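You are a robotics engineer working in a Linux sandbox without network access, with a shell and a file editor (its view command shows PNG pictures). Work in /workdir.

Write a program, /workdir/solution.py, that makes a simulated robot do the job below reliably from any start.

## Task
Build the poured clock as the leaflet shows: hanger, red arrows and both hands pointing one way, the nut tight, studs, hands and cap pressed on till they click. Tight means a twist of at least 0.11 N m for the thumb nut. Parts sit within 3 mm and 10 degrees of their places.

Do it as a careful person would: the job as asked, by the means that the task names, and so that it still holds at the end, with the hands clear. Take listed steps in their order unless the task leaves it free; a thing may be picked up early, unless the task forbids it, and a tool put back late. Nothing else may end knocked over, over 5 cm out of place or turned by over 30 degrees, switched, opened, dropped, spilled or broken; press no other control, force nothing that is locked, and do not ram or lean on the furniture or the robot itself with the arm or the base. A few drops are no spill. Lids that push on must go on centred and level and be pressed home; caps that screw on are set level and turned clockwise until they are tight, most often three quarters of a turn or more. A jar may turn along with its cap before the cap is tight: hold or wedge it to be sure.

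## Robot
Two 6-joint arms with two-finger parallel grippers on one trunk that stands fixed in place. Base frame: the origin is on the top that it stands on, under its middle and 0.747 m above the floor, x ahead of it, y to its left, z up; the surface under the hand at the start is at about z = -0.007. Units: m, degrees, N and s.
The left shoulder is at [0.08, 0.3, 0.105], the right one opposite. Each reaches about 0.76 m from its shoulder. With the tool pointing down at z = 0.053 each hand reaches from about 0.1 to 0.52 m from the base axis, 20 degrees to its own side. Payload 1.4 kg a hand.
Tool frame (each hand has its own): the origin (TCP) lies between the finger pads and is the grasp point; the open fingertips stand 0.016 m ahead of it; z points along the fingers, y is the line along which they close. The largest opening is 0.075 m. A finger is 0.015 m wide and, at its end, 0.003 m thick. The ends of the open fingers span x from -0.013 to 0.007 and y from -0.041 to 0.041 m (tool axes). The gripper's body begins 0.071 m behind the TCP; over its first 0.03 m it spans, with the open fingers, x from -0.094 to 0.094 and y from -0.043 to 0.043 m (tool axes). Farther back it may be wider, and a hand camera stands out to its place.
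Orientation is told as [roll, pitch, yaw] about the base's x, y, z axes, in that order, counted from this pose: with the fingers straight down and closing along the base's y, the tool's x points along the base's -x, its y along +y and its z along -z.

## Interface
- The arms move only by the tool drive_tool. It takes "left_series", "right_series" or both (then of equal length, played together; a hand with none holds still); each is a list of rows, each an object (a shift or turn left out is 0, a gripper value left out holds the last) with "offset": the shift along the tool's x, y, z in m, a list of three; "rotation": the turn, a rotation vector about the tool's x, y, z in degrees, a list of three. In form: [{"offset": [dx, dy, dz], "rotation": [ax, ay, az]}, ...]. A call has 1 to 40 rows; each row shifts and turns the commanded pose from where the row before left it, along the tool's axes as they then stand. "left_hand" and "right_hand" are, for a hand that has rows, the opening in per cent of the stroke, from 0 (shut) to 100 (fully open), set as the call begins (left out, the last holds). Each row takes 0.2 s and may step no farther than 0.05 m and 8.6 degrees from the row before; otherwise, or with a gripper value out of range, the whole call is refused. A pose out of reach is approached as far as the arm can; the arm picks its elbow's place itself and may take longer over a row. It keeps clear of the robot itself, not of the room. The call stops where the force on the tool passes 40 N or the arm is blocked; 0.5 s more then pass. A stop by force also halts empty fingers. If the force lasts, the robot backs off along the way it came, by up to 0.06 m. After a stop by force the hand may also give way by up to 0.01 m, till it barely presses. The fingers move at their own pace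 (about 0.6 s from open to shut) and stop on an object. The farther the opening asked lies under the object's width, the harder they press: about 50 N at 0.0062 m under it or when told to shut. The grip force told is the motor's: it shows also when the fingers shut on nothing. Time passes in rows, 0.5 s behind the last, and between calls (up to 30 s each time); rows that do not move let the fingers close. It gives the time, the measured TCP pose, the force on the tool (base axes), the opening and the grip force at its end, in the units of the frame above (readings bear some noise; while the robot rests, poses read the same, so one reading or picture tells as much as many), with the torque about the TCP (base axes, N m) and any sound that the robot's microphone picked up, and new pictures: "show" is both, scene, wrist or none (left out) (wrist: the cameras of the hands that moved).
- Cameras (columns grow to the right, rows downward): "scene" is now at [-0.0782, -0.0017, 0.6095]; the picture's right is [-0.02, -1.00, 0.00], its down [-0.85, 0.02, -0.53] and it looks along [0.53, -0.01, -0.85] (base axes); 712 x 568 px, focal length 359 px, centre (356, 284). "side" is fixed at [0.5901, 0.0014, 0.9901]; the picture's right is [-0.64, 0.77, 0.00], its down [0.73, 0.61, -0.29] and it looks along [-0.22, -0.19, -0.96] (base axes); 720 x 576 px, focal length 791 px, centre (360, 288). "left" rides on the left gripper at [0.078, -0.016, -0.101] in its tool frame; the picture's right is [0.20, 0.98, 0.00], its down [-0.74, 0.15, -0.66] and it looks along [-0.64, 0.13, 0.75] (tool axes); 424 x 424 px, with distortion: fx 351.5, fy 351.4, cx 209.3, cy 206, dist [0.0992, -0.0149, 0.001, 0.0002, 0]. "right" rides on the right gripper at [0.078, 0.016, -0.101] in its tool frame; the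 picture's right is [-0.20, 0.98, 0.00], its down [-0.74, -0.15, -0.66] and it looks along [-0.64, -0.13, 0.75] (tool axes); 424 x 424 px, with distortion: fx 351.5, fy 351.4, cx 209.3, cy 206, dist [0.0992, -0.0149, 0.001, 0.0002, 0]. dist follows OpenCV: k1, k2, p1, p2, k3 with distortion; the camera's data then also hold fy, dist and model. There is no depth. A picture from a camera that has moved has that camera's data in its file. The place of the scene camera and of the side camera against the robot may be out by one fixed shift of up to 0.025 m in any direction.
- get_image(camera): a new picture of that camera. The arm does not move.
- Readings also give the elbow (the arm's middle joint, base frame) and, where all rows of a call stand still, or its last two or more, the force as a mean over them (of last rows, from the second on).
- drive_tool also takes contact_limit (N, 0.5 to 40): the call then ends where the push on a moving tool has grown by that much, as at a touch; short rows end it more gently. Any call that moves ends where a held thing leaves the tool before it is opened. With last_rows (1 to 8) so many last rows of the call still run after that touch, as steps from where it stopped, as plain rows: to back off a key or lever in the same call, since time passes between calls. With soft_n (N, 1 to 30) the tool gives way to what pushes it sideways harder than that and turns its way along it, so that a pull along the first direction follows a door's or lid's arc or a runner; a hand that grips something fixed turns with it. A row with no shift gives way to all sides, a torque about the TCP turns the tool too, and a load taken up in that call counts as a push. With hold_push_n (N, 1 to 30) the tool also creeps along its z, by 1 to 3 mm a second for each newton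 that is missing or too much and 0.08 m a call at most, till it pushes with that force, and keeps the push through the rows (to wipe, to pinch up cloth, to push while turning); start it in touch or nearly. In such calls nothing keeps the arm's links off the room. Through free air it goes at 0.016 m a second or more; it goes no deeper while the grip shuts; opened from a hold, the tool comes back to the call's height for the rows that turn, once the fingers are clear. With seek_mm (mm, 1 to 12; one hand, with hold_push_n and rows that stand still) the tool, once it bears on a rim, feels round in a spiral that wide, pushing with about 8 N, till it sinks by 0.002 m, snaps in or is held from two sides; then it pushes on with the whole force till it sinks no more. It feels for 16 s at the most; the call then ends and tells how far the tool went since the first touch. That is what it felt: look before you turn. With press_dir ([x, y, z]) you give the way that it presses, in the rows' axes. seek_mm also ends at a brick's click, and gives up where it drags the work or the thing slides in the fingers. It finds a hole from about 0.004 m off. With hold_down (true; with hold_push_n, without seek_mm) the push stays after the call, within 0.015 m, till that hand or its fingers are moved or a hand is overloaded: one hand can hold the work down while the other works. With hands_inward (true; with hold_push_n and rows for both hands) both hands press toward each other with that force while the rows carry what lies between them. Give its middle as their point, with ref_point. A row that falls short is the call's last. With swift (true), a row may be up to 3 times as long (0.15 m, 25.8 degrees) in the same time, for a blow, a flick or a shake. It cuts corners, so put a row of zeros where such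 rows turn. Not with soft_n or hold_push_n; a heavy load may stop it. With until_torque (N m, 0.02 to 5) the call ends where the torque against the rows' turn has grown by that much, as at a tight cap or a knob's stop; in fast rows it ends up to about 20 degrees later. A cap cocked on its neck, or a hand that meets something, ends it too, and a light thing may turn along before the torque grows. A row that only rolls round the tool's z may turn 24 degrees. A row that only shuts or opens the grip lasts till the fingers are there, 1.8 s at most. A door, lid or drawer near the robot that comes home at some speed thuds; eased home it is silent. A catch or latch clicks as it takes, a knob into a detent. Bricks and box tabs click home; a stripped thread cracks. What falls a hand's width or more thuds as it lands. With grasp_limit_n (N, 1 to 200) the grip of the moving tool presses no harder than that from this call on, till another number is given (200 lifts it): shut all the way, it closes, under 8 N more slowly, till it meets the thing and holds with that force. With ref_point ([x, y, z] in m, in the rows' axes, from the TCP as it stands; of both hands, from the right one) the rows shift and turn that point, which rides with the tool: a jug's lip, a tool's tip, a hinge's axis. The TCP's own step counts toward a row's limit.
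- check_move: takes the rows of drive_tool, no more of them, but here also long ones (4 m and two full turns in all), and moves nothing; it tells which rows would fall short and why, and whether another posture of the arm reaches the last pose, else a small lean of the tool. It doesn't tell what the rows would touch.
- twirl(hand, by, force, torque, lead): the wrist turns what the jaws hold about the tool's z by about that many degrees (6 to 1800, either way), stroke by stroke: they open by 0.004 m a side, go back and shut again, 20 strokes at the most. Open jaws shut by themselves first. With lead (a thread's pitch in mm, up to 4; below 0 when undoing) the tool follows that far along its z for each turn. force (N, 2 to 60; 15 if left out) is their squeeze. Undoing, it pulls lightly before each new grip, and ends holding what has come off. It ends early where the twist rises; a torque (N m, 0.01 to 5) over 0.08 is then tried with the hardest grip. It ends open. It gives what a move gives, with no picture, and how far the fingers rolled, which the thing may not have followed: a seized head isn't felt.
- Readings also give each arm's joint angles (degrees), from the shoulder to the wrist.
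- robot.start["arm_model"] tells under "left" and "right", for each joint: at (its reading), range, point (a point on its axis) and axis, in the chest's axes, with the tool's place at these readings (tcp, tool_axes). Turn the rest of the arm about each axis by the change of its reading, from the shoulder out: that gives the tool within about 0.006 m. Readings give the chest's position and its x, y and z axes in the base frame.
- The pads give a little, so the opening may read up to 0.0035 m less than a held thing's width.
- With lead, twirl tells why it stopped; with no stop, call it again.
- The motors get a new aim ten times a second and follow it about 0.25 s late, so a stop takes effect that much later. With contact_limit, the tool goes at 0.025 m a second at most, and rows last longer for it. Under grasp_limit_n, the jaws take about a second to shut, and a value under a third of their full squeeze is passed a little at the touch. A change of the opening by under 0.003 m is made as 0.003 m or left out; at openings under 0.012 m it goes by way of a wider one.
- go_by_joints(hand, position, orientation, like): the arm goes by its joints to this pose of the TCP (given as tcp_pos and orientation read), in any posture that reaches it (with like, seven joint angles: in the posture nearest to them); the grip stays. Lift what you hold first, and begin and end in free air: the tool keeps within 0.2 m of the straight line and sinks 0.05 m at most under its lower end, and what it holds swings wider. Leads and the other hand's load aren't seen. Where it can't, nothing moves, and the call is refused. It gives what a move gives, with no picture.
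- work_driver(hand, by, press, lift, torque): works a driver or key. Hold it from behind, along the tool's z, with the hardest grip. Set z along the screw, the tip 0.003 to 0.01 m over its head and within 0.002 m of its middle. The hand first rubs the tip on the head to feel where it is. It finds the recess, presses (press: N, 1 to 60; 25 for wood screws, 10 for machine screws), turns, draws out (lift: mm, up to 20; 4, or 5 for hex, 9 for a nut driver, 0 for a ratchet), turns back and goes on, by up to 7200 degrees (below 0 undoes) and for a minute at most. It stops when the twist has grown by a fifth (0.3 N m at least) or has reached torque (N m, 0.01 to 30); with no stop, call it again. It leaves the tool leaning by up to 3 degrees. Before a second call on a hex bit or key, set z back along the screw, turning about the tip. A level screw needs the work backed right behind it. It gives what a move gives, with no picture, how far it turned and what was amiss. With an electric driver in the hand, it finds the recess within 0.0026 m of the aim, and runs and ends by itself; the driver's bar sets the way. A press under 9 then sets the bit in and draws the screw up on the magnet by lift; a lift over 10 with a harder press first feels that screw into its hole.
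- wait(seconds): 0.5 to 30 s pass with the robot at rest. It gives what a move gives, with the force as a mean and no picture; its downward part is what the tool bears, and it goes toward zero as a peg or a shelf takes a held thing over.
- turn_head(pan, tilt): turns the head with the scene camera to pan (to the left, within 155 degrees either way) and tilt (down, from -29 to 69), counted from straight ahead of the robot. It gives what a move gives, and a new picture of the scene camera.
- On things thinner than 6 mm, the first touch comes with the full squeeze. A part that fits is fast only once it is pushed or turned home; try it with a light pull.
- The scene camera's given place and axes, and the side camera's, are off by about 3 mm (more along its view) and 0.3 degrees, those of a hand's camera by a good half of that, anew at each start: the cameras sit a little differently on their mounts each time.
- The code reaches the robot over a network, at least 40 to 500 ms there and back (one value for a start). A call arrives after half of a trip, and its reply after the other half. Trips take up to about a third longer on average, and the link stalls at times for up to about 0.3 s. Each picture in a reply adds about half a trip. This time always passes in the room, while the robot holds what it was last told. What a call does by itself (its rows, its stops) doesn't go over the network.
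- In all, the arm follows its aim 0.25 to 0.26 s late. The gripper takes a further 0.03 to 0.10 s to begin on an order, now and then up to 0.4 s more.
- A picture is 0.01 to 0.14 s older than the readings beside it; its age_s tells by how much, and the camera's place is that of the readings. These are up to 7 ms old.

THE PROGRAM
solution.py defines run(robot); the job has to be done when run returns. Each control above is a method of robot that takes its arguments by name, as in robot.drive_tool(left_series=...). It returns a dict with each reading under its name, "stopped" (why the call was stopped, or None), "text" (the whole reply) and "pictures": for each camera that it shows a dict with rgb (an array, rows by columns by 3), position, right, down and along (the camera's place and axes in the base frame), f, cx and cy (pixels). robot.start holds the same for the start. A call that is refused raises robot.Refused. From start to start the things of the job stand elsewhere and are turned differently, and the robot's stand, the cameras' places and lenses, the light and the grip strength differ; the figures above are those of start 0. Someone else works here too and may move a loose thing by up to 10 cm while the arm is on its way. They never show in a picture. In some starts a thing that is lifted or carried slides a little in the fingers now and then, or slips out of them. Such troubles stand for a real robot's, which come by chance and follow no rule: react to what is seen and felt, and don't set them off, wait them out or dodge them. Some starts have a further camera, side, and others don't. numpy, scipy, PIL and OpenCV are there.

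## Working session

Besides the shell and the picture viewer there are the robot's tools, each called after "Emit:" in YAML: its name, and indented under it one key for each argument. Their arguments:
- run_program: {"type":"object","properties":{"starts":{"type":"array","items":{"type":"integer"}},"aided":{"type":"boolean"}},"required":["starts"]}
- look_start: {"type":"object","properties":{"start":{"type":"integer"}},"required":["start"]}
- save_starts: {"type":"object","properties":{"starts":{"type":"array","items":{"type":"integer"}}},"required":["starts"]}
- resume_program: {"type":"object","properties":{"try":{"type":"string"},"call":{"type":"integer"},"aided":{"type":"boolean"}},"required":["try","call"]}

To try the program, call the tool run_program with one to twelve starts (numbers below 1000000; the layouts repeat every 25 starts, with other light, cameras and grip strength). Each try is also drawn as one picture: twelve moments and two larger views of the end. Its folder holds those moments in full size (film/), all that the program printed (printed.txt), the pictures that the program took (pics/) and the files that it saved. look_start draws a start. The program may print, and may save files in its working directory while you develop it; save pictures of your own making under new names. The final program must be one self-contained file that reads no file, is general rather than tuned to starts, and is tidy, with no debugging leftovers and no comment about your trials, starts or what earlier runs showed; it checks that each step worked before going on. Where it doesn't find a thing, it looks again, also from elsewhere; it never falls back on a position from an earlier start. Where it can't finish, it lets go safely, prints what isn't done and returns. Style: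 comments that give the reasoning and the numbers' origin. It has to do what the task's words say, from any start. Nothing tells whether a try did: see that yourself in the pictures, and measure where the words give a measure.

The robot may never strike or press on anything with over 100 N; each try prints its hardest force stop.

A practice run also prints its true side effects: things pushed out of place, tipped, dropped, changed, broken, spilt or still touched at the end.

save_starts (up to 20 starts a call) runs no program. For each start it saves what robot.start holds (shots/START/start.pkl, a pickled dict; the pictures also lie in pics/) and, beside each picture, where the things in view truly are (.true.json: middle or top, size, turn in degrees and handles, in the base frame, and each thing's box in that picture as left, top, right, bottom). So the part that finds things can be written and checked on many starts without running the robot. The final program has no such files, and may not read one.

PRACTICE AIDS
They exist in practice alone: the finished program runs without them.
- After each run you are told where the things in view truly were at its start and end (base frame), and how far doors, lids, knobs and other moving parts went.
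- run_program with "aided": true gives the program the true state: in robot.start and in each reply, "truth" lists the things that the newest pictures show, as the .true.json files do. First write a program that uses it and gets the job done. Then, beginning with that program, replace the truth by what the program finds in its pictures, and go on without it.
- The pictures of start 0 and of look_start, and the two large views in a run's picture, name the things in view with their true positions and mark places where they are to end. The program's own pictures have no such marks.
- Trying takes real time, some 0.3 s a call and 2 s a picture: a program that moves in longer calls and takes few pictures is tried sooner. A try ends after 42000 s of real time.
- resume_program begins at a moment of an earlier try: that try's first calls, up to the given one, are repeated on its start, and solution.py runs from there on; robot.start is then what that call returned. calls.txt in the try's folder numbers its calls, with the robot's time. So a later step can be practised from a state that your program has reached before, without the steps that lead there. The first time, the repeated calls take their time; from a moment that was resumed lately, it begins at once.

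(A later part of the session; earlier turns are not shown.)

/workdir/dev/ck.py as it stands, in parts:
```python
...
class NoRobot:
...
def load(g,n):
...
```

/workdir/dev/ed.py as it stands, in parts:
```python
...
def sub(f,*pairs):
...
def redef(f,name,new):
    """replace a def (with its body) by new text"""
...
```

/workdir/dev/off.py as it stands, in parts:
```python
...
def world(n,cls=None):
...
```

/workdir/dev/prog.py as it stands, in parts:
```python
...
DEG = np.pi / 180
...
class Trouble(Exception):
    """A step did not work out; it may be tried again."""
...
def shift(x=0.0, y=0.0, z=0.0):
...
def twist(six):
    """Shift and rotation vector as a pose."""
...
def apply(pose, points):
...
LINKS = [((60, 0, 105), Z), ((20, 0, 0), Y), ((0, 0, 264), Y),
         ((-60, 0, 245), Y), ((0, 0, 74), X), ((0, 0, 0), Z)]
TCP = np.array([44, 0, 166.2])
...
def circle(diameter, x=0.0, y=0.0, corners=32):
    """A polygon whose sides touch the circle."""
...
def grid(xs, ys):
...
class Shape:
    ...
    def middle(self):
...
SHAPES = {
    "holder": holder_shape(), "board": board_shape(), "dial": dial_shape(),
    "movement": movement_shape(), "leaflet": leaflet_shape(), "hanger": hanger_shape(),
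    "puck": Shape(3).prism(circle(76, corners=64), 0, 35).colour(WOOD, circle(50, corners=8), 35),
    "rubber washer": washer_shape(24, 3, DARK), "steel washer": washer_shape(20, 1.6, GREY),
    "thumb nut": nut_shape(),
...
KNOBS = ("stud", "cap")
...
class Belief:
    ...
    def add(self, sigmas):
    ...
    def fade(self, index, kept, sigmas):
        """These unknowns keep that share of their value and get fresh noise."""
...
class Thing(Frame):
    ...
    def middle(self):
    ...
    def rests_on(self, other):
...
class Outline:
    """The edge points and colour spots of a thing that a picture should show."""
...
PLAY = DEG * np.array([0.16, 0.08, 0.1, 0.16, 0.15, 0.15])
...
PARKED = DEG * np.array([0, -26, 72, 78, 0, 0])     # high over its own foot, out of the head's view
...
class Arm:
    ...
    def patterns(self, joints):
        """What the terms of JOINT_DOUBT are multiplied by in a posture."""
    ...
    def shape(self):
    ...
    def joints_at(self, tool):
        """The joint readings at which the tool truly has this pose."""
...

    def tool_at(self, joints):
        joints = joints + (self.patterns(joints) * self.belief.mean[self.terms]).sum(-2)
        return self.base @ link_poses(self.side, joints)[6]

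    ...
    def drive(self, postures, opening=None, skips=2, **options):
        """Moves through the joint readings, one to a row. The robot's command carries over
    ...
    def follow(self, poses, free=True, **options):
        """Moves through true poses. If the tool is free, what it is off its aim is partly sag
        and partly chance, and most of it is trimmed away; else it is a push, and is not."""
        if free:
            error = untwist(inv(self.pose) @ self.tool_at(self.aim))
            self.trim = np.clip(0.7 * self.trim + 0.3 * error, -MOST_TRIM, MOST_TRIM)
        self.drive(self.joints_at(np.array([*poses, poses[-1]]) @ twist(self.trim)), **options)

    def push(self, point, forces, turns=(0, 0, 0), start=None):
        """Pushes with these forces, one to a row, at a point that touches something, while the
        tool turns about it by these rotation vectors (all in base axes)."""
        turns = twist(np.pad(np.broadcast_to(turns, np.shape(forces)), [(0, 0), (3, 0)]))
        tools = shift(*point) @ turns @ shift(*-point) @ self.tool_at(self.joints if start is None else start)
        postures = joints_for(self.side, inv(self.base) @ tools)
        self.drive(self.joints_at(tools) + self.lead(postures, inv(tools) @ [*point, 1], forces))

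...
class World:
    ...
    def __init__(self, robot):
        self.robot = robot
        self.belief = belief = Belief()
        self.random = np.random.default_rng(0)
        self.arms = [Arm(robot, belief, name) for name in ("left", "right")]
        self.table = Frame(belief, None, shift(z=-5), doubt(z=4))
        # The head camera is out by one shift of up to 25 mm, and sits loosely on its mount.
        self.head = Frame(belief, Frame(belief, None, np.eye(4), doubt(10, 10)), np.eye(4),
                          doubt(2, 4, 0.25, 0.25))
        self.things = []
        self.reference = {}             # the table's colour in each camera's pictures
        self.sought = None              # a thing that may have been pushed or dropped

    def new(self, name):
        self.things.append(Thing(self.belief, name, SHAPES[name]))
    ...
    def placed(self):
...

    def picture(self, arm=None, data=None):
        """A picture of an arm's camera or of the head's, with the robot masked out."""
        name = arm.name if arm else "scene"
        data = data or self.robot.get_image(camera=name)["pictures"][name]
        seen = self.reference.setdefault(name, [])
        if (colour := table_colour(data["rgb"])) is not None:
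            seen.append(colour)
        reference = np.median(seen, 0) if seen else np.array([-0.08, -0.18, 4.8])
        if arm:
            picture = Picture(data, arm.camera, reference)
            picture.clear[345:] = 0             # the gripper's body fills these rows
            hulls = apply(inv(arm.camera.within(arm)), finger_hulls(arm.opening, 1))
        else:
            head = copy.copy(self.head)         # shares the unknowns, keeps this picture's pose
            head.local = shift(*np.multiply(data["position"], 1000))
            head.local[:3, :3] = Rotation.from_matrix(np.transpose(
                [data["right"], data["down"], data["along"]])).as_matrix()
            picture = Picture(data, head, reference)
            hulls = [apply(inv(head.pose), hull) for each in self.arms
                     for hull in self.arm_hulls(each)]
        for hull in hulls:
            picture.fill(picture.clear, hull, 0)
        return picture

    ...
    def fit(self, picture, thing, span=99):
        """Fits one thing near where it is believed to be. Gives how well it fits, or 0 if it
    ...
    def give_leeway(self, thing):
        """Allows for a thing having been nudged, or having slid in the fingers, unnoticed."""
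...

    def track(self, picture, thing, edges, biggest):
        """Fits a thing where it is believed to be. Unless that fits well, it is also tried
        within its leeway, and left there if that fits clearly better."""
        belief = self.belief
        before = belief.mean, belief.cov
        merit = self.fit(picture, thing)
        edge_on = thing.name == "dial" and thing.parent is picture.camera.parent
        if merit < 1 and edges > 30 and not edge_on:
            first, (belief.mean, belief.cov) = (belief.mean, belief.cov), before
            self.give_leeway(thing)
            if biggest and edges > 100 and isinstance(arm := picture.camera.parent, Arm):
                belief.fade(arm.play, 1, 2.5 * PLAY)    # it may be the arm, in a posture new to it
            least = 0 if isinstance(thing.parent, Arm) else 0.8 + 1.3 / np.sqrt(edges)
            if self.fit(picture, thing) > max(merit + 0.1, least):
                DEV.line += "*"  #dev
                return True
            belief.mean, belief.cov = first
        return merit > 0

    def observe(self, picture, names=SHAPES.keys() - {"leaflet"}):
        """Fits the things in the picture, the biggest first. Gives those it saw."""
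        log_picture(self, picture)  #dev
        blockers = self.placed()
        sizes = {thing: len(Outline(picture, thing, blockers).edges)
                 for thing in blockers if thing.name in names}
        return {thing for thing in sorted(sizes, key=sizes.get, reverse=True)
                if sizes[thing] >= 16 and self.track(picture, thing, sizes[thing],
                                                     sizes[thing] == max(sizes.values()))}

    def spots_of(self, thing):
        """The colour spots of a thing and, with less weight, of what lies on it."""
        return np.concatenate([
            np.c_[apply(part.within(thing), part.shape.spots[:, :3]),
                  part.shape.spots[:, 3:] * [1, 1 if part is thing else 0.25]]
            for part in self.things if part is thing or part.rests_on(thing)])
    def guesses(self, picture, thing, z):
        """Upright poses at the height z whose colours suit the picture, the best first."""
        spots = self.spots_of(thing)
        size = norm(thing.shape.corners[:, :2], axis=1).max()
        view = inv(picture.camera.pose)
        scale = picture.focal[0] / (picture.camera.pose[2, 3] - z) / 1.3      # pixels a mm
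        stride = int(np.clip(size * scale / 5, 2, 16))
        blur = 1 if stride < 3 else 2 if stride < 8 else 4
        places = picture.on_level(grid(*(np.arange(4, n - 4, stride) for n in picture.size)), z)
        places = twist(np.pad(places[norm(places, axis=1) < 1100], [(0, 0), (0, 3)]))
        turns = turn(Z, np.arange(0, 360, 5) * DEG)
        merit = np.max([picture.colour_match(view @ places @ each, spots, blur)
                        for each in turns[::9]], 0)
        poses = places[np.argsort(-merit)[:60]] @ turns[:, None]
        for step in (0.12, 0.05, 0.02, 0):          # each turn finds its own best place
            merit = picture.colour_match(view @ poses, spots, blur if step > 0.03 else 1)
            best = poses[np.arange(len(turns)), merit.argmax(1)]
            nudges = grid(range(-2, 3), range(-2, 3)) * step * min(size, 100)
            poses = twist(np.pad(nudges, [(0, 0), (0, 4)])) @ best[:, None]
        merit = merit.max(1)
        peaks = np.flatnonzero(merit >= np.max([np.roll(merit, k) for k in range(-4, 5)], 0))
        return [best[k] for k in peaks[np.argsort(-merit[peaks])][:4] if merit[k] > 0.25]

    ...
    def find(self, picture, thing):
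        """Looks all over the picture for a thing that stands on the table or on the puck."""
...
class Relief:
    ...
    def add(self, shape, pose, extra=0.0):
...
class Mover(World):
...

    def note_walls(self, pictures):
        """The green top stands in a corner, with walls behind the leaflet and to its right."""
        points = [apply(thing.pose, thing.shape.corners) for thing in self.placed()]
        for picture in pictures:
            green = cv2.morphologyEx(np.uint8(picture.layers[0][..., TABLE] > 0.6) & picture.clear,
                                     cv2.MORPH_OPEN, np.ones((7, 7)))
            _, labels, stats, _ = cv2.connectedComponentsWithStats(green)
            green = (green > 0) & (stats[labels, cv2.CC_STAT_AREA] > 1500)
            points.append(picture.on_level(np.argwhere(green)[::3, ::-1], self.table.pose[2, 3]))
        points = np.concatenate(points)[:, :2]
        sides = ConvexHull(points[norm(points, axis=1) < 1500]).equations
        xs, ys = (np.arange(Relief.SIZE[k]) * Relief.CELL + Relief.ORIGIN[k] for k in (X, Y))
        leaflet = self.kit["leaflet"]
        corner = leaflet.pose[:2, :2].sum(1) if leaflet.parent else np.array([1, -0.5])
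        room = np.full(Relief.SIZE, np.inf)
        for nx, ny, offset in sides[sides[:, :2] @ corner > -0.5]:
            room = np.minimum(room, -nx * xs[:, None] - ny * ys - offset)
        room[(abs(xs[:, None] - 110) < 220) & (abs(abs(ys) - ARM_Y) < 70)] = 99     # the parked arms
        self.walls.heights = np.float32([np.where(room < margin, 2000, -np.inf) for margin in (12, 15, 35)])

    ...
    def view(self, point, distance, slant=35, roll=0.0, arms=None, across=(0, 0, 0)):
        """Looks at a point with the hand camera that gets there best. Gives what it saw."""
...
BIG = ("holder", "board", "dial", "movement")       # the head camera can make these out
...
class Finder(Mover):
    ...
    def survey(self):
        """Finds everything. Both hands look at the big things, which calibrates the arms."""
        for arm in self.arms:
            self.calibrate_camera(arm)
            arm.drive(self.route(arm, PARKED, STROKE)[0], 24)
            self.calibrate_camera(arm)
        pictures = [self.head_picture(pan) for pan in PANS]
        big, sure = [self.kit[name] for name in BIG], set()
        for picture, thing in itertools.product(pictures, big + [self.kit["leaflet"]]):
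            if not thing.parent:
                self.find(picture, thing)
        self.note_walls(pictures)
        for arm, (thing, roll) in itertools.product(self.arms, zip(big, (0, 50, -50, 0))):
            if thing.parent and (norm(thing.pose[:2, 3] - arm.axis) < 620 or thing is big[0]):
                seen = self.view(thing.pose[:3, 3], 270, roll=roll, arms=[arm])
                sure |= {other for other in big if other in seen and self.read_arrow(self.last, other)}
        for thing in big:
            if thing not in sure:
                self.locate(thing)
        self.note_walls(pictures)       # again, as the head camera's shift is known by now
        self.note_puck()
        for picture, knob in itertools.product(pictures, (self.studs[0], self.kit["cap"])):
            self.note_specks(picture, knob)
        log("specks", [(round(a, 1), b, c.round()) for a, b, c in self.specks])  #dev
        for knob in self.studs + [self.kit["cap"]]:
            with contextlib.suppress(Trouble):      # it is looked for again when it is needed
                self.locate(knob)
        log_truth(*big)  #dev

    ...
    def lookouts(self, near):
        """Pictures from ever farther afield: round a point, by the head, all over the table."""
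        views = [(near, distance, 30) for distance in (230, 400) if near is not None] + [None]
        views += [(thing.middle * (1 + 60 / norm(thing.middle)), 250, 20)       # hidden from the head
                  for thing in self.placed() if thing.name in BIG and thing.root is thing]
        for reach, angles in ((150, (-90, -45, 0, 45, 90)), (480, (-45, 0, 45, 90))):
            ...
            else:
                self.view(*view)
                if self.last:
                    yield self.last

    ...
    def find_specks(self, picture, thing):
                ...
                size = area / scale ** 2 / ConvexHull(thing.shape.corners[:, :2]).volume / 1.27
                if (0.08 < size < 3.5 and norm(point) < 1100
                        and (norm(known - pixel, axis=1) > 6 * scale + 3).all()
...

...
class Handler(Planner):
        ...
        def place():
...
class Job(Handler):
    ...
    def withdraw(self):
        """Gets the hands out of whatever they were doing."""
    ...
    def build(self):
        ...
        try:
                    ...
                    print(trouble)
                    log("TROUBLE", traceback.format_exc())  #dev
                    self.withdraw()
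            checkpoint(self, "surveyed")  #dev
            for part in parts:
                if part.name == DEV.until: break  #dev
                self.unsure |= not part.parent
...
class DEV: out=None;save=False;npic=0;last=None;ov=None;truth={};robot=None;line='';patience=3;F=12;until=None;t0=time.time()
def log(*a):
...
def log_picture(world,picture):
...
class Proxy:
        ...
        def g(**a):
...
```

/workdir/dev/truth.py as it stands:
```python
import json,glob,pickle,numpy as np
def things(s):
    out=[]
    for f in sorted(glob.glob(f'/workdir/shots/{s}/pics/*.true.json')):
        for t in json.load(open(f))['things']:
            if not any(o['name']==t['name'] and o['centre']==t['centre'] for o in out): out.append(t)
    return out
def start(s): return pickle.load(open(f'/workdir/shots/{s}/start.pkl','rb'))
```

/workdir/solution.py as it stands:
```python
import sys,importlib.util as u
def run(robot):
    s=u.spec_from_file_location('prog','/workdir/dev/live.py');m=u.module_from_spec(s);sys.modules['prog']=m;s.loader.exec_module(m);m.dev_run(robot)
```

```bash
cd /workdir/runs/078_start43; grep "^plan\|TROUBLE" log.txt | cut -c1-150; cd ../078_start31;  grep -B6 -A40 "TROUBLE the cap" log.txt | cut -c1-170; cd /workdir/dev; ./E mo.py 2 700 078_start31:196 :204
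```

```text
plan movement left lean 28 way 9 tip 0 cost 9.5 pick 0.4 7 stations
plan hanger right lean 36 way 0 tip 0 cost 2.9 pick 0.3 1 stations
TROUBLE a pose is out of the right arm's reach
plan hanger right lean 46 way 0 tip 0 cost 4.2 pick 1.1 2 stations
plan hanger left lean 24 way 0 tip 0 cost 4.3 pick 1.1 1 stations
plan rubber washer left lean 16 way 5 tip 0 cost 1.6 pick 0.3 1 stations
plan dial right lean 90 way 24 tip 4 cost 15.4 pick 1.8 2 stations
plan dial left lean 90 way 30 tip 6 cost 6.7 pick 1.8 1 stations
plan dial right lean 90 way 1 tip 3 cost 4.0 pick 2.1 1 stations
plan steel washer left lean 20 way 5 tip 0 cost 1.8 pick 0.3 1 stations
plan thumb nut left lean 28 way 4 tip 0 cost 2.0 pick 0.3 1 stations
plan stud left lean 8 way 31 tip 0 cost 0.7 pick 0.3 4 stations
plan stud left lean 12 way 31 tip 0 cost 0.7 pick 0.3 3 stations
plan stud left lean 20 way 29 tip 0 cost 0.9 pick 0.3 2 stations
plan stud left lean 20 way 32 tip 0 cost 1.0 pick 0.3 1 stations
plan hour hand right lean 32 way 1 tip 0 cost 3.6 pick 0.4 1 stations
plan minute hand right lean 32 way 35 tip 0 cost 4.0 pick 0.3 1 stations
TROUBLE a pose is out of the right arm's reach
TROUBLE a pose is out of the right arm's reach
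plan minute hand right lean 36 way 1 tip 0 cost 4.4 pick 1.3 7 stations
plan minute hand left lean 16 way 29 tip 0 cost 2.4 pick 1.0 1 stations
plan cap left lean 4 way 32 tip 0 cost 2.0 pick 0.3 1 stations
   off ~
   p219:  dial(155 0.90 0.8 m3.2) thum(61 0.92 0.9 m1.3) hold!(50 0.36 0.7 m2.0) hold(51 0.94 0.7 m0.4)* hour(52 0.87 0.5 m3.0) stud(44 0.89 0.8 m0.2) minu(42 0.88 0.9 m1
   off [0.02 6.72 3.03]
  c630 r 7r at [ 366.9 -202.3   81.6] lag [-1.  -0.8 -8. ] F [1. 1. 5.] op 11.0   
   p220:  dial(159 0.70 0.8 m4.9) dial(147 0.90 0.8 m2.2)* thum(63 0.87 0.9 m0.9) hold(42 0.93 0.7 m3.7) hour(54 0.81 0.2 m2.4) hour(53 0.87 0.2 m1.1) stud(43 0.72 0.8 m4
   off [0.29 7.6  2.41]
TROUBLE the cap went down beside its place
== trouble call 631 real 1597s cpu 70s
  c632 r 11r at [ 367.8 -199.6  141. ] lag [-0.4  0.2  0.2] F [-2. -0. -0.] op 11.0   
  c634 r 9r at [ 271.7 -296.   396. ] lag [-2.6 -1.5  2.6] F [0. 0. 0.] op 11.0   
  c636 l 18r at [ 324.3 -136.3  125.5] lag [-0.5 -1.4 -0.6] F [-1.  2. -1.] op 75.0 {'left_hand': 100.0}  
   p221:  dial!(320 0.49 0.9 m3.5) dial(315 0.61 0.8 m3.1) hold!(167 0.48 0.7 m3.4) hold(173 0.69 0.7 m1.5) boar(92 0.98 0.9 m0.5) minu!(93 0.14 0.1 m1.0) minu!(85 0.25 0
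  c638 l 4r at [ 317.9 -123.7  110.2] lag [-1.7  1.2  2.8] F [ 2. -2.  0.] op 75.0 {'left_hand': 100.0}  
   p222:  dial!(288 0.46 0.7 m4.8) dial(301 0.61 0.7 m2.7) hold!(179 0.32 0.6 m5.1) hold(179 0.69 0.5 m1.3) boar(127 0.93 0.9 m1.7) minu!(91 0.19 0.3 m0.2) minu!(77 0.38 
  c640 l 16r at [ 364.8 -169.3  109.8] lag [-2.2 -0.6 -1.2] F [-1.  2. -1.] op 75.0 {'left_hand': 100.0}  
   p223:  boar(187 0.97 0.9 m0.6) hold(116 0.72 0.5 m0.6)=4.45 hold!(107 0.38 0.2 m0.5) hold!(99 0.16 0.1 m0.2) hold!(148 0.16 0.2 m0.3)
  c642 l 16r at [ 326.5 -143.6  122.3] lag [-1.1  0.9  2.5] F [-3.  3. -2.] op 75.0 {'left_hand': 100.0}  
   p224:  dial(316 0.90 0.9 m1.6) hold(172 0.68 0.7 m1.9) hold(172 0.72 0.7 m0.4) boar(99 0.98 0.9 m1.3) minu!(97 0.44 0.3 m0.5) minu(93 0.90 0.8 m2.2)* thum(58 0.72 0.8 
   TRUE holder [ 374. -222.   13.] z [-4. 29.] yaw -104.0 tilt 0 | est [ 377.5 -218.5   12.5] yaw -103.8 tilt 0.1
  c645 l 17r at [272.3 304.2 379.7] lag [-1.9  1.1 -1.2] F [ 1.  0. -2.] op 75.0   
  c647 r 12r at [ 367.1 -213.5  103.5] lag [ 0.1 -1.2 -2. ] F [ 0.  0. -0.] op 11.0   
   p225:  dial(156 0.92 0.8 m1.7) hold(67 0.88 0.7 m3.7) minu(73 0.92 0.9 m0.6) thum(59 0.88 0.9 m2.5) hour(52 0.92 0.5 m1.9) stud(41 0.90 0.8 m1.5) stud(39 1.00 0.7 m1.4
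  c649 r 3r at [ 367.6 -214.    89.9] lag [-0.5 -1.4 -3.3] F [-0. -0. -0.] op 11.0   
   p226:  dial(161 0.94 0.8 m1.3) hold(64 0.84 0.7 m2.4) thum(62 0.85 0.9 m1.6) minu(51 0.86 0.9 m0.8) hour(49 0.92 0.5 m1.4) stud(39 0.90 0.8 m1.1) stud(40 0.97 0.7 m1.2
   miss [ 0.31 -1.96 -0.93]
  c651 r 2r at [ 368.  -214.9   88.6] lag [-0.6 -1.5  0.6] F [1. 1. 0.] op 11.0   
   p227:  dial(158 0.94 0.8 m0.7) hold(62 0.82 0.7 m2.5) thum(61 0.82 0.9 m1.7) thum(61 0.82 0.9 m0.6) minu(44 0.86 0.9 m0.8) hour(48 0.96 0.5 m0.9) stud(39 0.90 0.8 m0.4
   miss [-0.22 -0.65  0.25]
  c653 r 5r at [ 367.7 -215.9   80.2] lag [-0.5 -0.8 -2.9] F [ 0. -0.  2.] op 11.0   
   p228:  dial(160 0.96 0.8 m1.0) thum(63 0.78 0.9 m1.8) thum(63 0.81 0.9 m0.6) hold(57 0.88 0.7 m2.3) stud(43 0.88 0.7 m1.1) hour(39 0.92 0.5 m0.9) stud(38 1.00 0.7 m1.0
   off [-0.38 -0.28  0.91]
  c655 r 3r at [ 367.3 -215.6   79.9] lag [-0.5 -0.6 -6.3] F [ 1. -1.  4.] op 11.0   
   p229:  dial(160 0.93 0.8 m0.5) thum(64 0.83 0.9 m1.0) hold(57 0.84 0.7 m2.1) stud(42 0.90 0.7 m0.2) stud(38 1.00 0.7 m1.0) hour(39 0.92 0.5 m0.7) cap(25 0.92 0.6 m0.1)
   off [-0.34 -0.23  0.86]
  c657 r 5r at [ 367.6 -215.5   80.1] lag [ 0.2 -0.7 -4.1] F [-3. -1.  1.] op 11.0   
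  c658 r 5r at [ 367.7 -215.6   79.7] lag [ -1.8  -1.3 -14.6] F [-2. -0.  8.] op 11.0   
  c659 r 5r at [ 367.9 -215.9   79.1] lag [ -4.4  -1.8 -24.7] F [-2. -0. 14.] op 11.0   
  c660 r 5r at [ 367.4 -215.6   77.7] lag [ -6.7  -3.2 -33.9] F [-1. -1. 18.] op 11.0   {'heard': 'snap'}
   press 20 True 33
  c661 r 4r at [ 367.5 -215.8   79.1] lag [ 1.  -0.6  3.3] F [ 2.  1. -0.] op 11.0   
  c662 r 3r at [ 367.7 -216.4   79.9] lag [ 0.1  0.4 -0.1] F [-0.  1.  0.] op 25.1 {'right_hand': 33.333333333333336}  
  c663 r 7r at [ 367.8 -218.   116.6] lag [0.5 0.3 2.4] F [-0.  1. -1.] op 25.1   
   p230:  dial(161 0.94 0.8 m0.5) minu(74 0.93 0.7 m1.6) hold(69 0.91 0.5 m1.5) thum(60 0.83 0.9 m1.1) hour(59 0.88 0.5 m0.8) stud(39 0.85 0.8 m0.7) cap(38 0.84 0.7 m0.9)
   TRUE cap [ 362. -219.   66.] z [60. 72.] yaw -150.0 tilt 0 | est [ 365.6 -216.1   66.4] yaw -13.4 tilt 0.4
== put cap call 664 real 1684s cpu 75s
  c665 r 3r at [ 367.9 -217.4  117.7] lag [-0.1  0.4 -1.1] F [-0.  0.  0.] op 37.1 {'right_hand': 49.46666666666667}  
  c666 r 10r at [ 364.6 -219.5  171.9] lag [ 0.6 -0.4  1.1] F [-0. -0. -2.] op 37.1   
```

View /workdir/v/a.png

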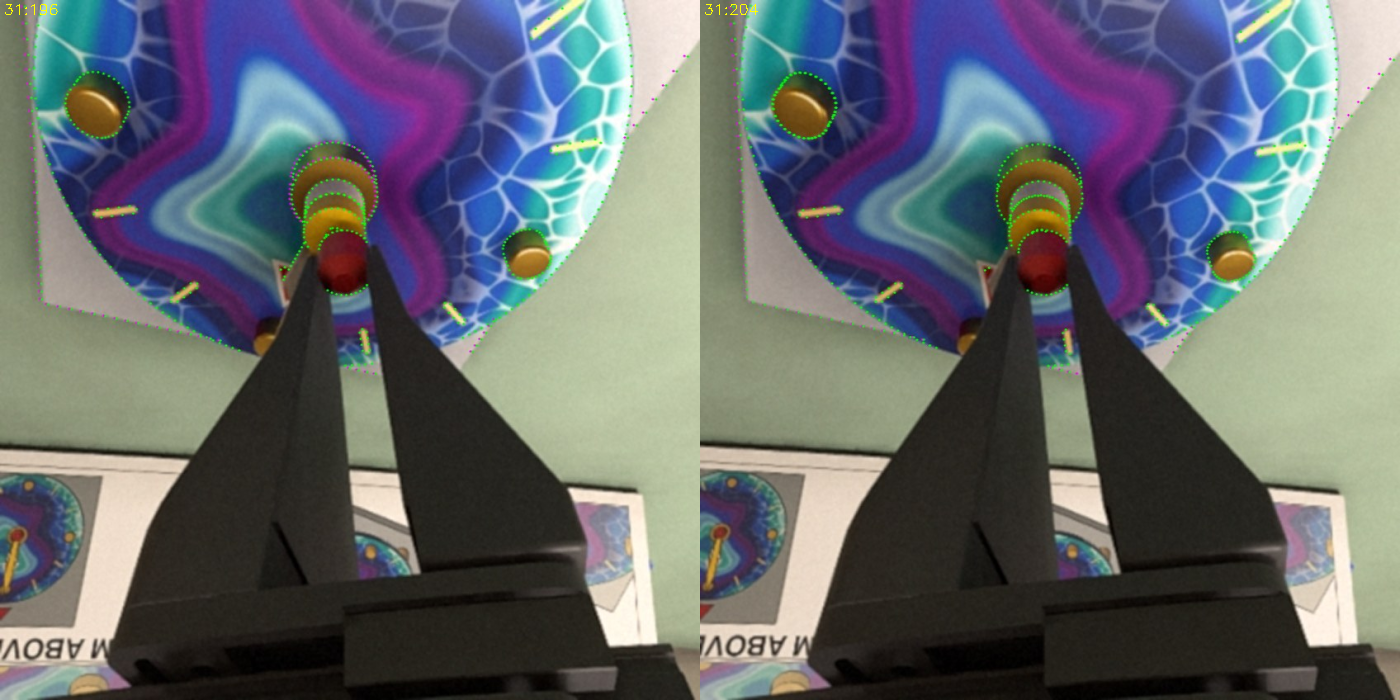

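```bash
cd /workdir/dev; cp -r ../src /workdir/dev/src_ctx13; ./E <<'X'
from ed import *
sub('f_world',
'''        self.sought = None              # a thing that may have been pushed or dropped
''','''        self.sought = None              # a thing that may have been pushed or dropped
        self.sides = None               # the equations of the green top's edges
''',
'''    def picture(self, arm=None, data=None):
''','''    def on_top(self, points):
        """Which points are over the green top. What lies on the next one is someone else's."""
        return (np.asarray(points)[..., :2] @ self.sides[:, :2].T + self.sides[:, 2]).max(-1) < 30

    def picture(self, arm=None, data=None):
''',
'''        places = twist(np.pad(places[norm(places, axis=1) < 1100], [(0, 0), (0, 3)]))
''','''        if not self.on_top(places).any():
            return []
        places = twist(np.pad(places[self.on_top(places)], [(0, 0), (0, 3)]))
''')
redef('f_world','track','''    def track(self, picture, thing, edges, biggest):
        """Fits a thing where it is believed to be. Unless that fits well, it is also tried
        within its leeway, and left there if that fits clearly better. Gives the merit."""
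        belief = self.belief
        before = belief.mean, belief.cov
        merit = self.fit(picture, thing)
        edge_on = thing.name == "dial" and thing.parent is picture.camera.parent
        if merit < 1 and edges > 30 and not edge_on:
            first, (belief.mean, belief.cov) = (belief.mean, belief.cov), before
            self.give_leeway(thing)
            if biggest and edges > 100 and isinstance(arm := picture.camera.parent, Arm):
                belief.fade(arm.play, 1, 2.5 * PLAY)    # it may be the arm, in a posture new to it
            least = 0 if isinstance(thing.parent, Arm) else 0.8 + 1.3 / np.sqrt(edges)
            if (second := self.fit(picture, thing)) > max(merit + 0.1, least):
                DEV.line += "*"  #dev
                return second
            belief.mean, belief.cov = first
        return merit
''')
redef('f_world','observe','''    def observe(self, picture, names=SHAPES.keys() - {"leaflet"}):
        """Fits the things in the picture, the biggest first. Gives those it saw."""
        log_picture(self, picture)  #dev
        blockers, merits = self.placed(), {}
        sizes = {thing: len(Outline(picture, thing, blockers).edges)
                 for thing in blockers if thing.name in names}
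        for thing in sorted(sizes, key=sizes.get, reverse=True):
            # A thing has not moved if something much bigger on it was just seen in its place.
            pinned = any(merit >= 1 and other.rests_on(thing) and sizes[other] > 1.5 * sizes[thing]
                         for other, merit in merits.items())
            if sizes[thing] >= 16:
                merits[thing] = (self.fit(picture, thing) if pinned
                                 else self.track(picture, thing, sizes[thing], not merits))
        return {thing for thing in merits if merits[thing]}
''')
sub('g_motion',
'''        sides = ConvexHull(points[norm(points, axis=1) < 1500]).equations
''','''        self.sides = sides = ConvexHull(points[norm(points, axis=1) < 1500]).equations
''',
'''    def note_walls(self, pictures):
        """The green top stands in a corner, with walls behind the leaflet and to its right."""
''','''    def note_top(self, pictures):
        """Outlines the green top. It stands in a corner, with walls behind the leaflet and to
        its right."""
''')
sub('h_search',
'''        big, sure = [self.kit[name] for name in BIG], set()
''','''        self.note_top(pictures)
        big, sure = [self.kit[name] for name in BIG], set()
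''',
'''                self.find(picture, thing)
        self.note_walls(pictures)
''','''                self.find(picture, thing)
        self.note_top(pictures)         # the leaflet tells where the walls are
''',
'''        self.note_walls(pictures)       # again, as the head camera's shift is known by now
''','''        self.note_top(pictures)         # the head camera's shift is known by now
''',
'''            else:
                self.view(*view)
''','''            elif self.on_top(view[0]):
                self.view(*view)
''',
'''0.08 < size < 3.5 and norm(point) < 1100''','''0.08 < size < 3.5 and self.on_top(point)''')
sub('e_arm',
'''    def tool_at(self, joints):
''','''    def within_reach(self, tools):
        """Poses that lie just beyond the stretched arm are leant about the fingertips, by
        2.5 degrees at most, so that the wrist comes nearer to the shoulder."""
        for _ in range(5):
            beyond = np.isnan(self.joints_at(tools)).any(1, keepdims=True)
            axes = np.cross(-TCP, (inv(tools) @ [*self.axis, LINKS[0][0][Z], 1])[:, :3])
            leans = np.pad(0.5 * DEG * beyond * axes / norm(axes, axis=1, keepdims=True), [(0, 0), (3, 0)])
            tools = tools @ shift(z=12) @ twist(leans) @ shift(z=-12)
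        return tools

    def tool_at(self, joints):
''',
'''        self.drive(self.joints_at(np.array([*poses, poses[-1]]) @ twist(self.trim)), **options)
''','''        tools = self.within_reach(np.array([*poses, poses[-1]]) @ twist(self.trim))
        self.drive(self.joints_at(tools), **options)
''',
'''        tools = shift(*point) @ turns @ shift(*-point) @ self.tool_at(self.joints if start is None else start)
''','''        tool = self.tool_at(self.joints if start is None else start)
        tools = self.within_reach(shift(*point) @ turns @ shift(*-point) @ tool)
''')
X
python build.py run; ls; cat ck.py
```

```text
E
G
L
S
__pycache__
armfit.py
avg_side.py
bc.py
bc0.pkl
bc11.pkl
bc15.pkl
bc19.pkl
bc20.pkl
bc5.pkl
bs.py
bs2.py
build.py
cam.py
ck.py
clr.py
colors.py
dialC.pkl
dialba.py
e.py
ed.py
far.py
final_v1.py
final_v2.py
fing.py
fingba.py
fingba2.py
geo.pkl
geo.py
geoba.py
geoq.pkl
gr.py
hooks.py
k1.py
k2.py
k3.py
k4.py
kd.py
ke.py
ki.py
kin.py
lay.py
lf.py
lint.py
live.py
m1.py
m10.py
m11.py
m12.py
m2.py
m3.py
m4.py
m5.py
m6.py
m7.py
m8.py
m9.py
masks.pkl
mo.py
mont.py
mv.py
mv2.py
off.py
old_handling.py
ov.py
ov2.py
p_j4.py
prog.py
r1.py
r2.py
rl.py
runs.py
s4.py
s5.py
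src_ctx13
step.pkl
step.py
step2.py
step3.py
t1.py
t_ba.py
t_cls.py
t_cm.py
t_dial.py
t_gam.py
t_gold.py
t_head.py
t_id.py
t_id2.py
t_ly.py
t_map.py
t_map2.py
t_plan.py
t_self.py
t_self2.py
t_shaft.py
t_spin.py
t_steel.py
te.py
truth.py
vs.py
z1.py
z2.py
z3.py
import sys,pickle,glob
sys.path.insert(0,'/workdir/dev')
from prog import *
import prog
class NoRobot:
    Refused=KeyError
    def check_move(s,**a): return {'text':'every'}
DEV.robot=NoRobot();DEV.out=sys.stdout
def rundir(g): return sorted(glob.glob('/workdir/runs/'+g))[-1]
def load(g,n):
    job=pickle.load(open(f'{rundir(g)}/ck/{n}.pkl','rb'))[0]
    upgrade(job)
    return job
def moves(g):
    out=[];f=open(rundir(g)+'/moves.pkl','rb')
    while True:
        try: out.append(pickle.load(f))
        except EOFError: return {m['n']:m for m in out}
def pic(g,i):
    job,arm,data=pickle.load(open(f'{rundir(g)}/ov/{i:03d}.pkl','rb'))
    upgrade(job)
    return job,arm,data
```

```bash
cd /workdir/dev; cat t_plan.py | head -50; cat ../runs/078_start47/pics/010_scene.json | head -c 600; ls ../runs | wc -l; ls -d ../runs/*/pics/012_scene.png | wc -l
```

```text
from off import *
import sys
def sim(n,j=None):
    j=j or world(n);out='';t0=time.time()
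    if j.kit['dial'].parent: j.note_puck()
    for name in SEATS:
        for p in (sorted(j.studs,key=lambda s:-tilt_of(s.pose)) if name=='stud' else [j.kit[name]]):
            seats=j.seats(p);txt=''
            if p.rests_on(j.table):

              for hop in range(5):
                st,c,a,g=j.plan(p,seats)
                if not np.isfinite(c): txt+=f"X{min(norm(p.pose[:2,3]-[60,y]) for y in(300,-300))/10:.0f}";break
                if hop==0: txt+=f'{c:.0f}'
                T=p.pose@g;tools,_=grips(name);cand=(TURNS[:,None]@tools).reshape(-1,4,4)
                tips=j.station_of(p).tips;cand2=(TURNS[:,None,None]@tips@tools[:,None]).reshape(len(cand),-1,4,4);g0=cand[abs(cand2-g).sum((2,3)).min(1).argmin()]
                p.put(a,inv(g0),doubt());a.held=p;s,L=j.choose_place(a,st);a.held=None
                if s is None: txt+='?';break
                txt+=a.name[0]
                if s.is_seat: seats=[s];break
                p.put(s.parent,s.local@turn(Z,yaw_of(L)) if name=='dial' else L,doubt())
            else: txt='-'
            p.put(seats[0].parent,seats[0].local@shift(z=-5.9*(name=='thumb nut')),doubt());j.done.append(p);out+=f'{txt:7s}'
    print(f'{n:4d}',out,f'{time.time()-t0:.0f}s',flush=True)
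if __name__=='__main__':
    for n in eval(sys.argv[1]): sim(n)
{"position": [-0.0694, 0.0001, 0.6189], "right": [0.0007, -1.0, 0.0], "down": [-0.7871, -0.0006, -0.6168], "along": [0.6168, 0.0004, -0.7871], "f": 290.4, "cx": 356.0, "cy": 284.0, "age_s": 0.136}140
54
```

```bash
cd /workdir/dev; cat > t_top.py <<'X'
from ck import *
import os,json,re
from off import world
DEV.out=None
seen=set();ims=[]
for d in sorted(glob.glob('/workdir/runs/0[4-9]*'))[::-1]:
    s=int(d.split('start')[1]);fs=sorted(glob.glob(d+'/pics/*_scene.png'))[1:4]
    if s in seen or len(fs)<3 or int(os.path.basename(fs[2])[:3])>16 or not os.path.exists(f'/workdir/shots/{s}/start.pkl'): continue
    seen.add(s)
    r=NoRobot();r.start=pickle.load(open(f'/workdir/shots/{s}/start.pkl','rb'));j=Job(r)
    for a in j.arms: a.joints=PARKED;a.pattern=a.patterns(PARKED);a.opening=24
    ps=[j.picture(None,{**json.load(open(f[:-3]+'json')),'rgb':cv2.imread(f)[...,::-1].copy()}) for f in fs]
    j.note_top(ps);w=world(s)
    m={t.name:(t.middle[:2]@j.sides[:,:2].T+j.sides[:,2]).max() for t in w.placed()}
    k=max(m,key=m.get);print(s,k,round(m[k]),end=' | ')
    im=np.full((200,240,3),255,np.uint8);g=grid(np.arange(200),np.arange(240));P=np.c_[1300-g[:,0]*10,1200-g[:,1]*10]
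    im[j.on_top(P).reshape(200,240)]=(150,220,150)
    for t in w.placed():
        c=apply(t.pose,t.shape.corners);cv2.fillConvexPoly(im,cv2.convexHull(np.int32(np.c_[120-c[:,1]/10,130-c[:,0]/10])),(0,0,255) if t.name in KNOBS else (80,80,80))
    for y in(90,150): cv2.circle(im,(y,124),4,(255,0,0),-1)
    cv2.putText(im,str(s),(2,14),0,0.5,(0,0,0));im[-1]=0;im[:,-1]=0;ims.append((s%25,s,im))
ims=[i[2] for i in sorted(ims,key=lambda a:a[:2])];ims+=[ims[0]*0]*(-len(ims)%8)
cv2.imwrite('/workdir/v/a.png',cv2.resize(np.vstack([np.hstack(ims[k:k+8]) for k in range(0,len(ims),8)]),None,fx=.8,fy=.8,interpolation=cv2.INTER_AREA))
X
./E t_top.py
```

```text
51 stud -112 | 50 minute hand -219 | 49 leaflet -145 | 48 leaflet -138 | 47 thumb nut -232 | 46 leaflet -183 | 43 minute hand -181 | 37 thumb nut -210 | 35 leaflet -172 | 33 leaflet -140 | 31 thumb nut -153 | 30 leaflet -139 | 99 leaflet -157 | 97 thumb nut -217 | 70 leaflet -152 | 63 movement -177 | 45 leaflet -124 | 27 minute hand -245 | 26 stud -125 | 15 leaflet -151 | 141 leaflet -163 | 117 stud -112 | 89 leaflet -140 | 65 stud -170 | 60 leaflet -174 | 41 minute hand -172 | 39 minute hand -184 | 120 leaflet -131 | 107 stud -132 | 1007 stud -130 | 84 stud -180 | 56 thumb nut -193 | 53 leaflet -151 | 29 leaflet -149 | 25 minute hand -219 | 116 leaflet -166 | 91 minute hand -198 | 90 leaflet -150 | 77 leaflet -130 | 71 minute hand -239 | 42 stud -137 | 38 movement -168 | 5 thumb nut -174 | 44 stud -170 | 9 leaflet -120 | 40 leaflet -168 | 36 minute hand -220 | 28 leaflet -151 | 20 leaflet -138 | 17 leaflet -154 | 4 leaflet -129 | 3 leaflet -160 | 24 leaflet -142 | 23 leaflet -176 | 21 leaflet -197 | 19 stud -170 | 11 leaflet -173 | 0 leaflet -173 | 14 minute hand -196 | 10 minute hand -176 | 
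```

View /workdir/v/a.png

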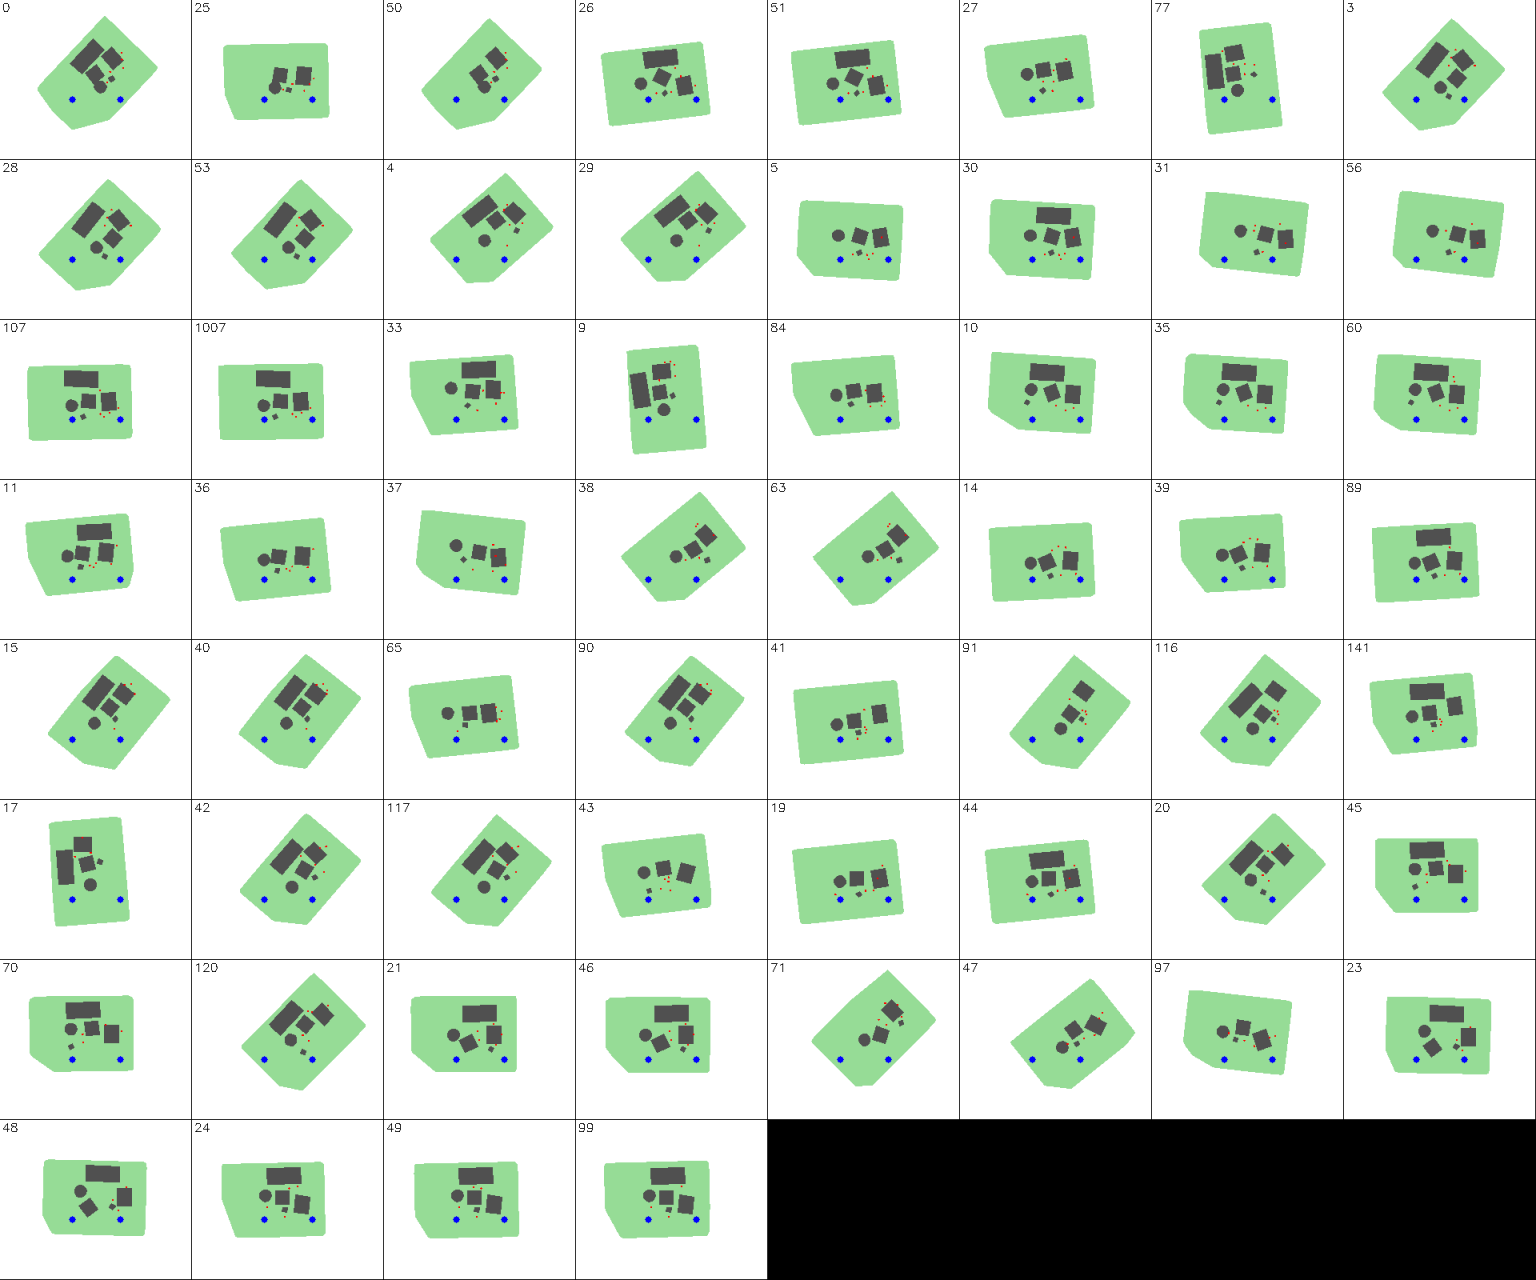

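```bash
cd /workdir/dev; ./E <<'X'
from ed import *
sub('k_job',
'''                    log("TROUBLE", traceback.format_exc())  #dev
                    self.withdraw()
''','''                    log("TROUBLE", traceback.format_exc())  #dev
                    self.withdraw()
            else:
                raise Trouble("the kit was not found")
''')
sub('f_world',
'''        """Which points are over the green top. What lies on the next one is someone else's."""
''','''        """Which points are over the green top, give or take the head camera's shift. What lies
        on the next top is someone else's, so no arm is sent there."""
''')
X
python build.py run; grep -n "note_walls" ../src/*.py; df -h /workdir | tail -1; du -sh ../runs
```

```text
/dev/vda        252G   32G   50G  39% /
30G	../runs
```

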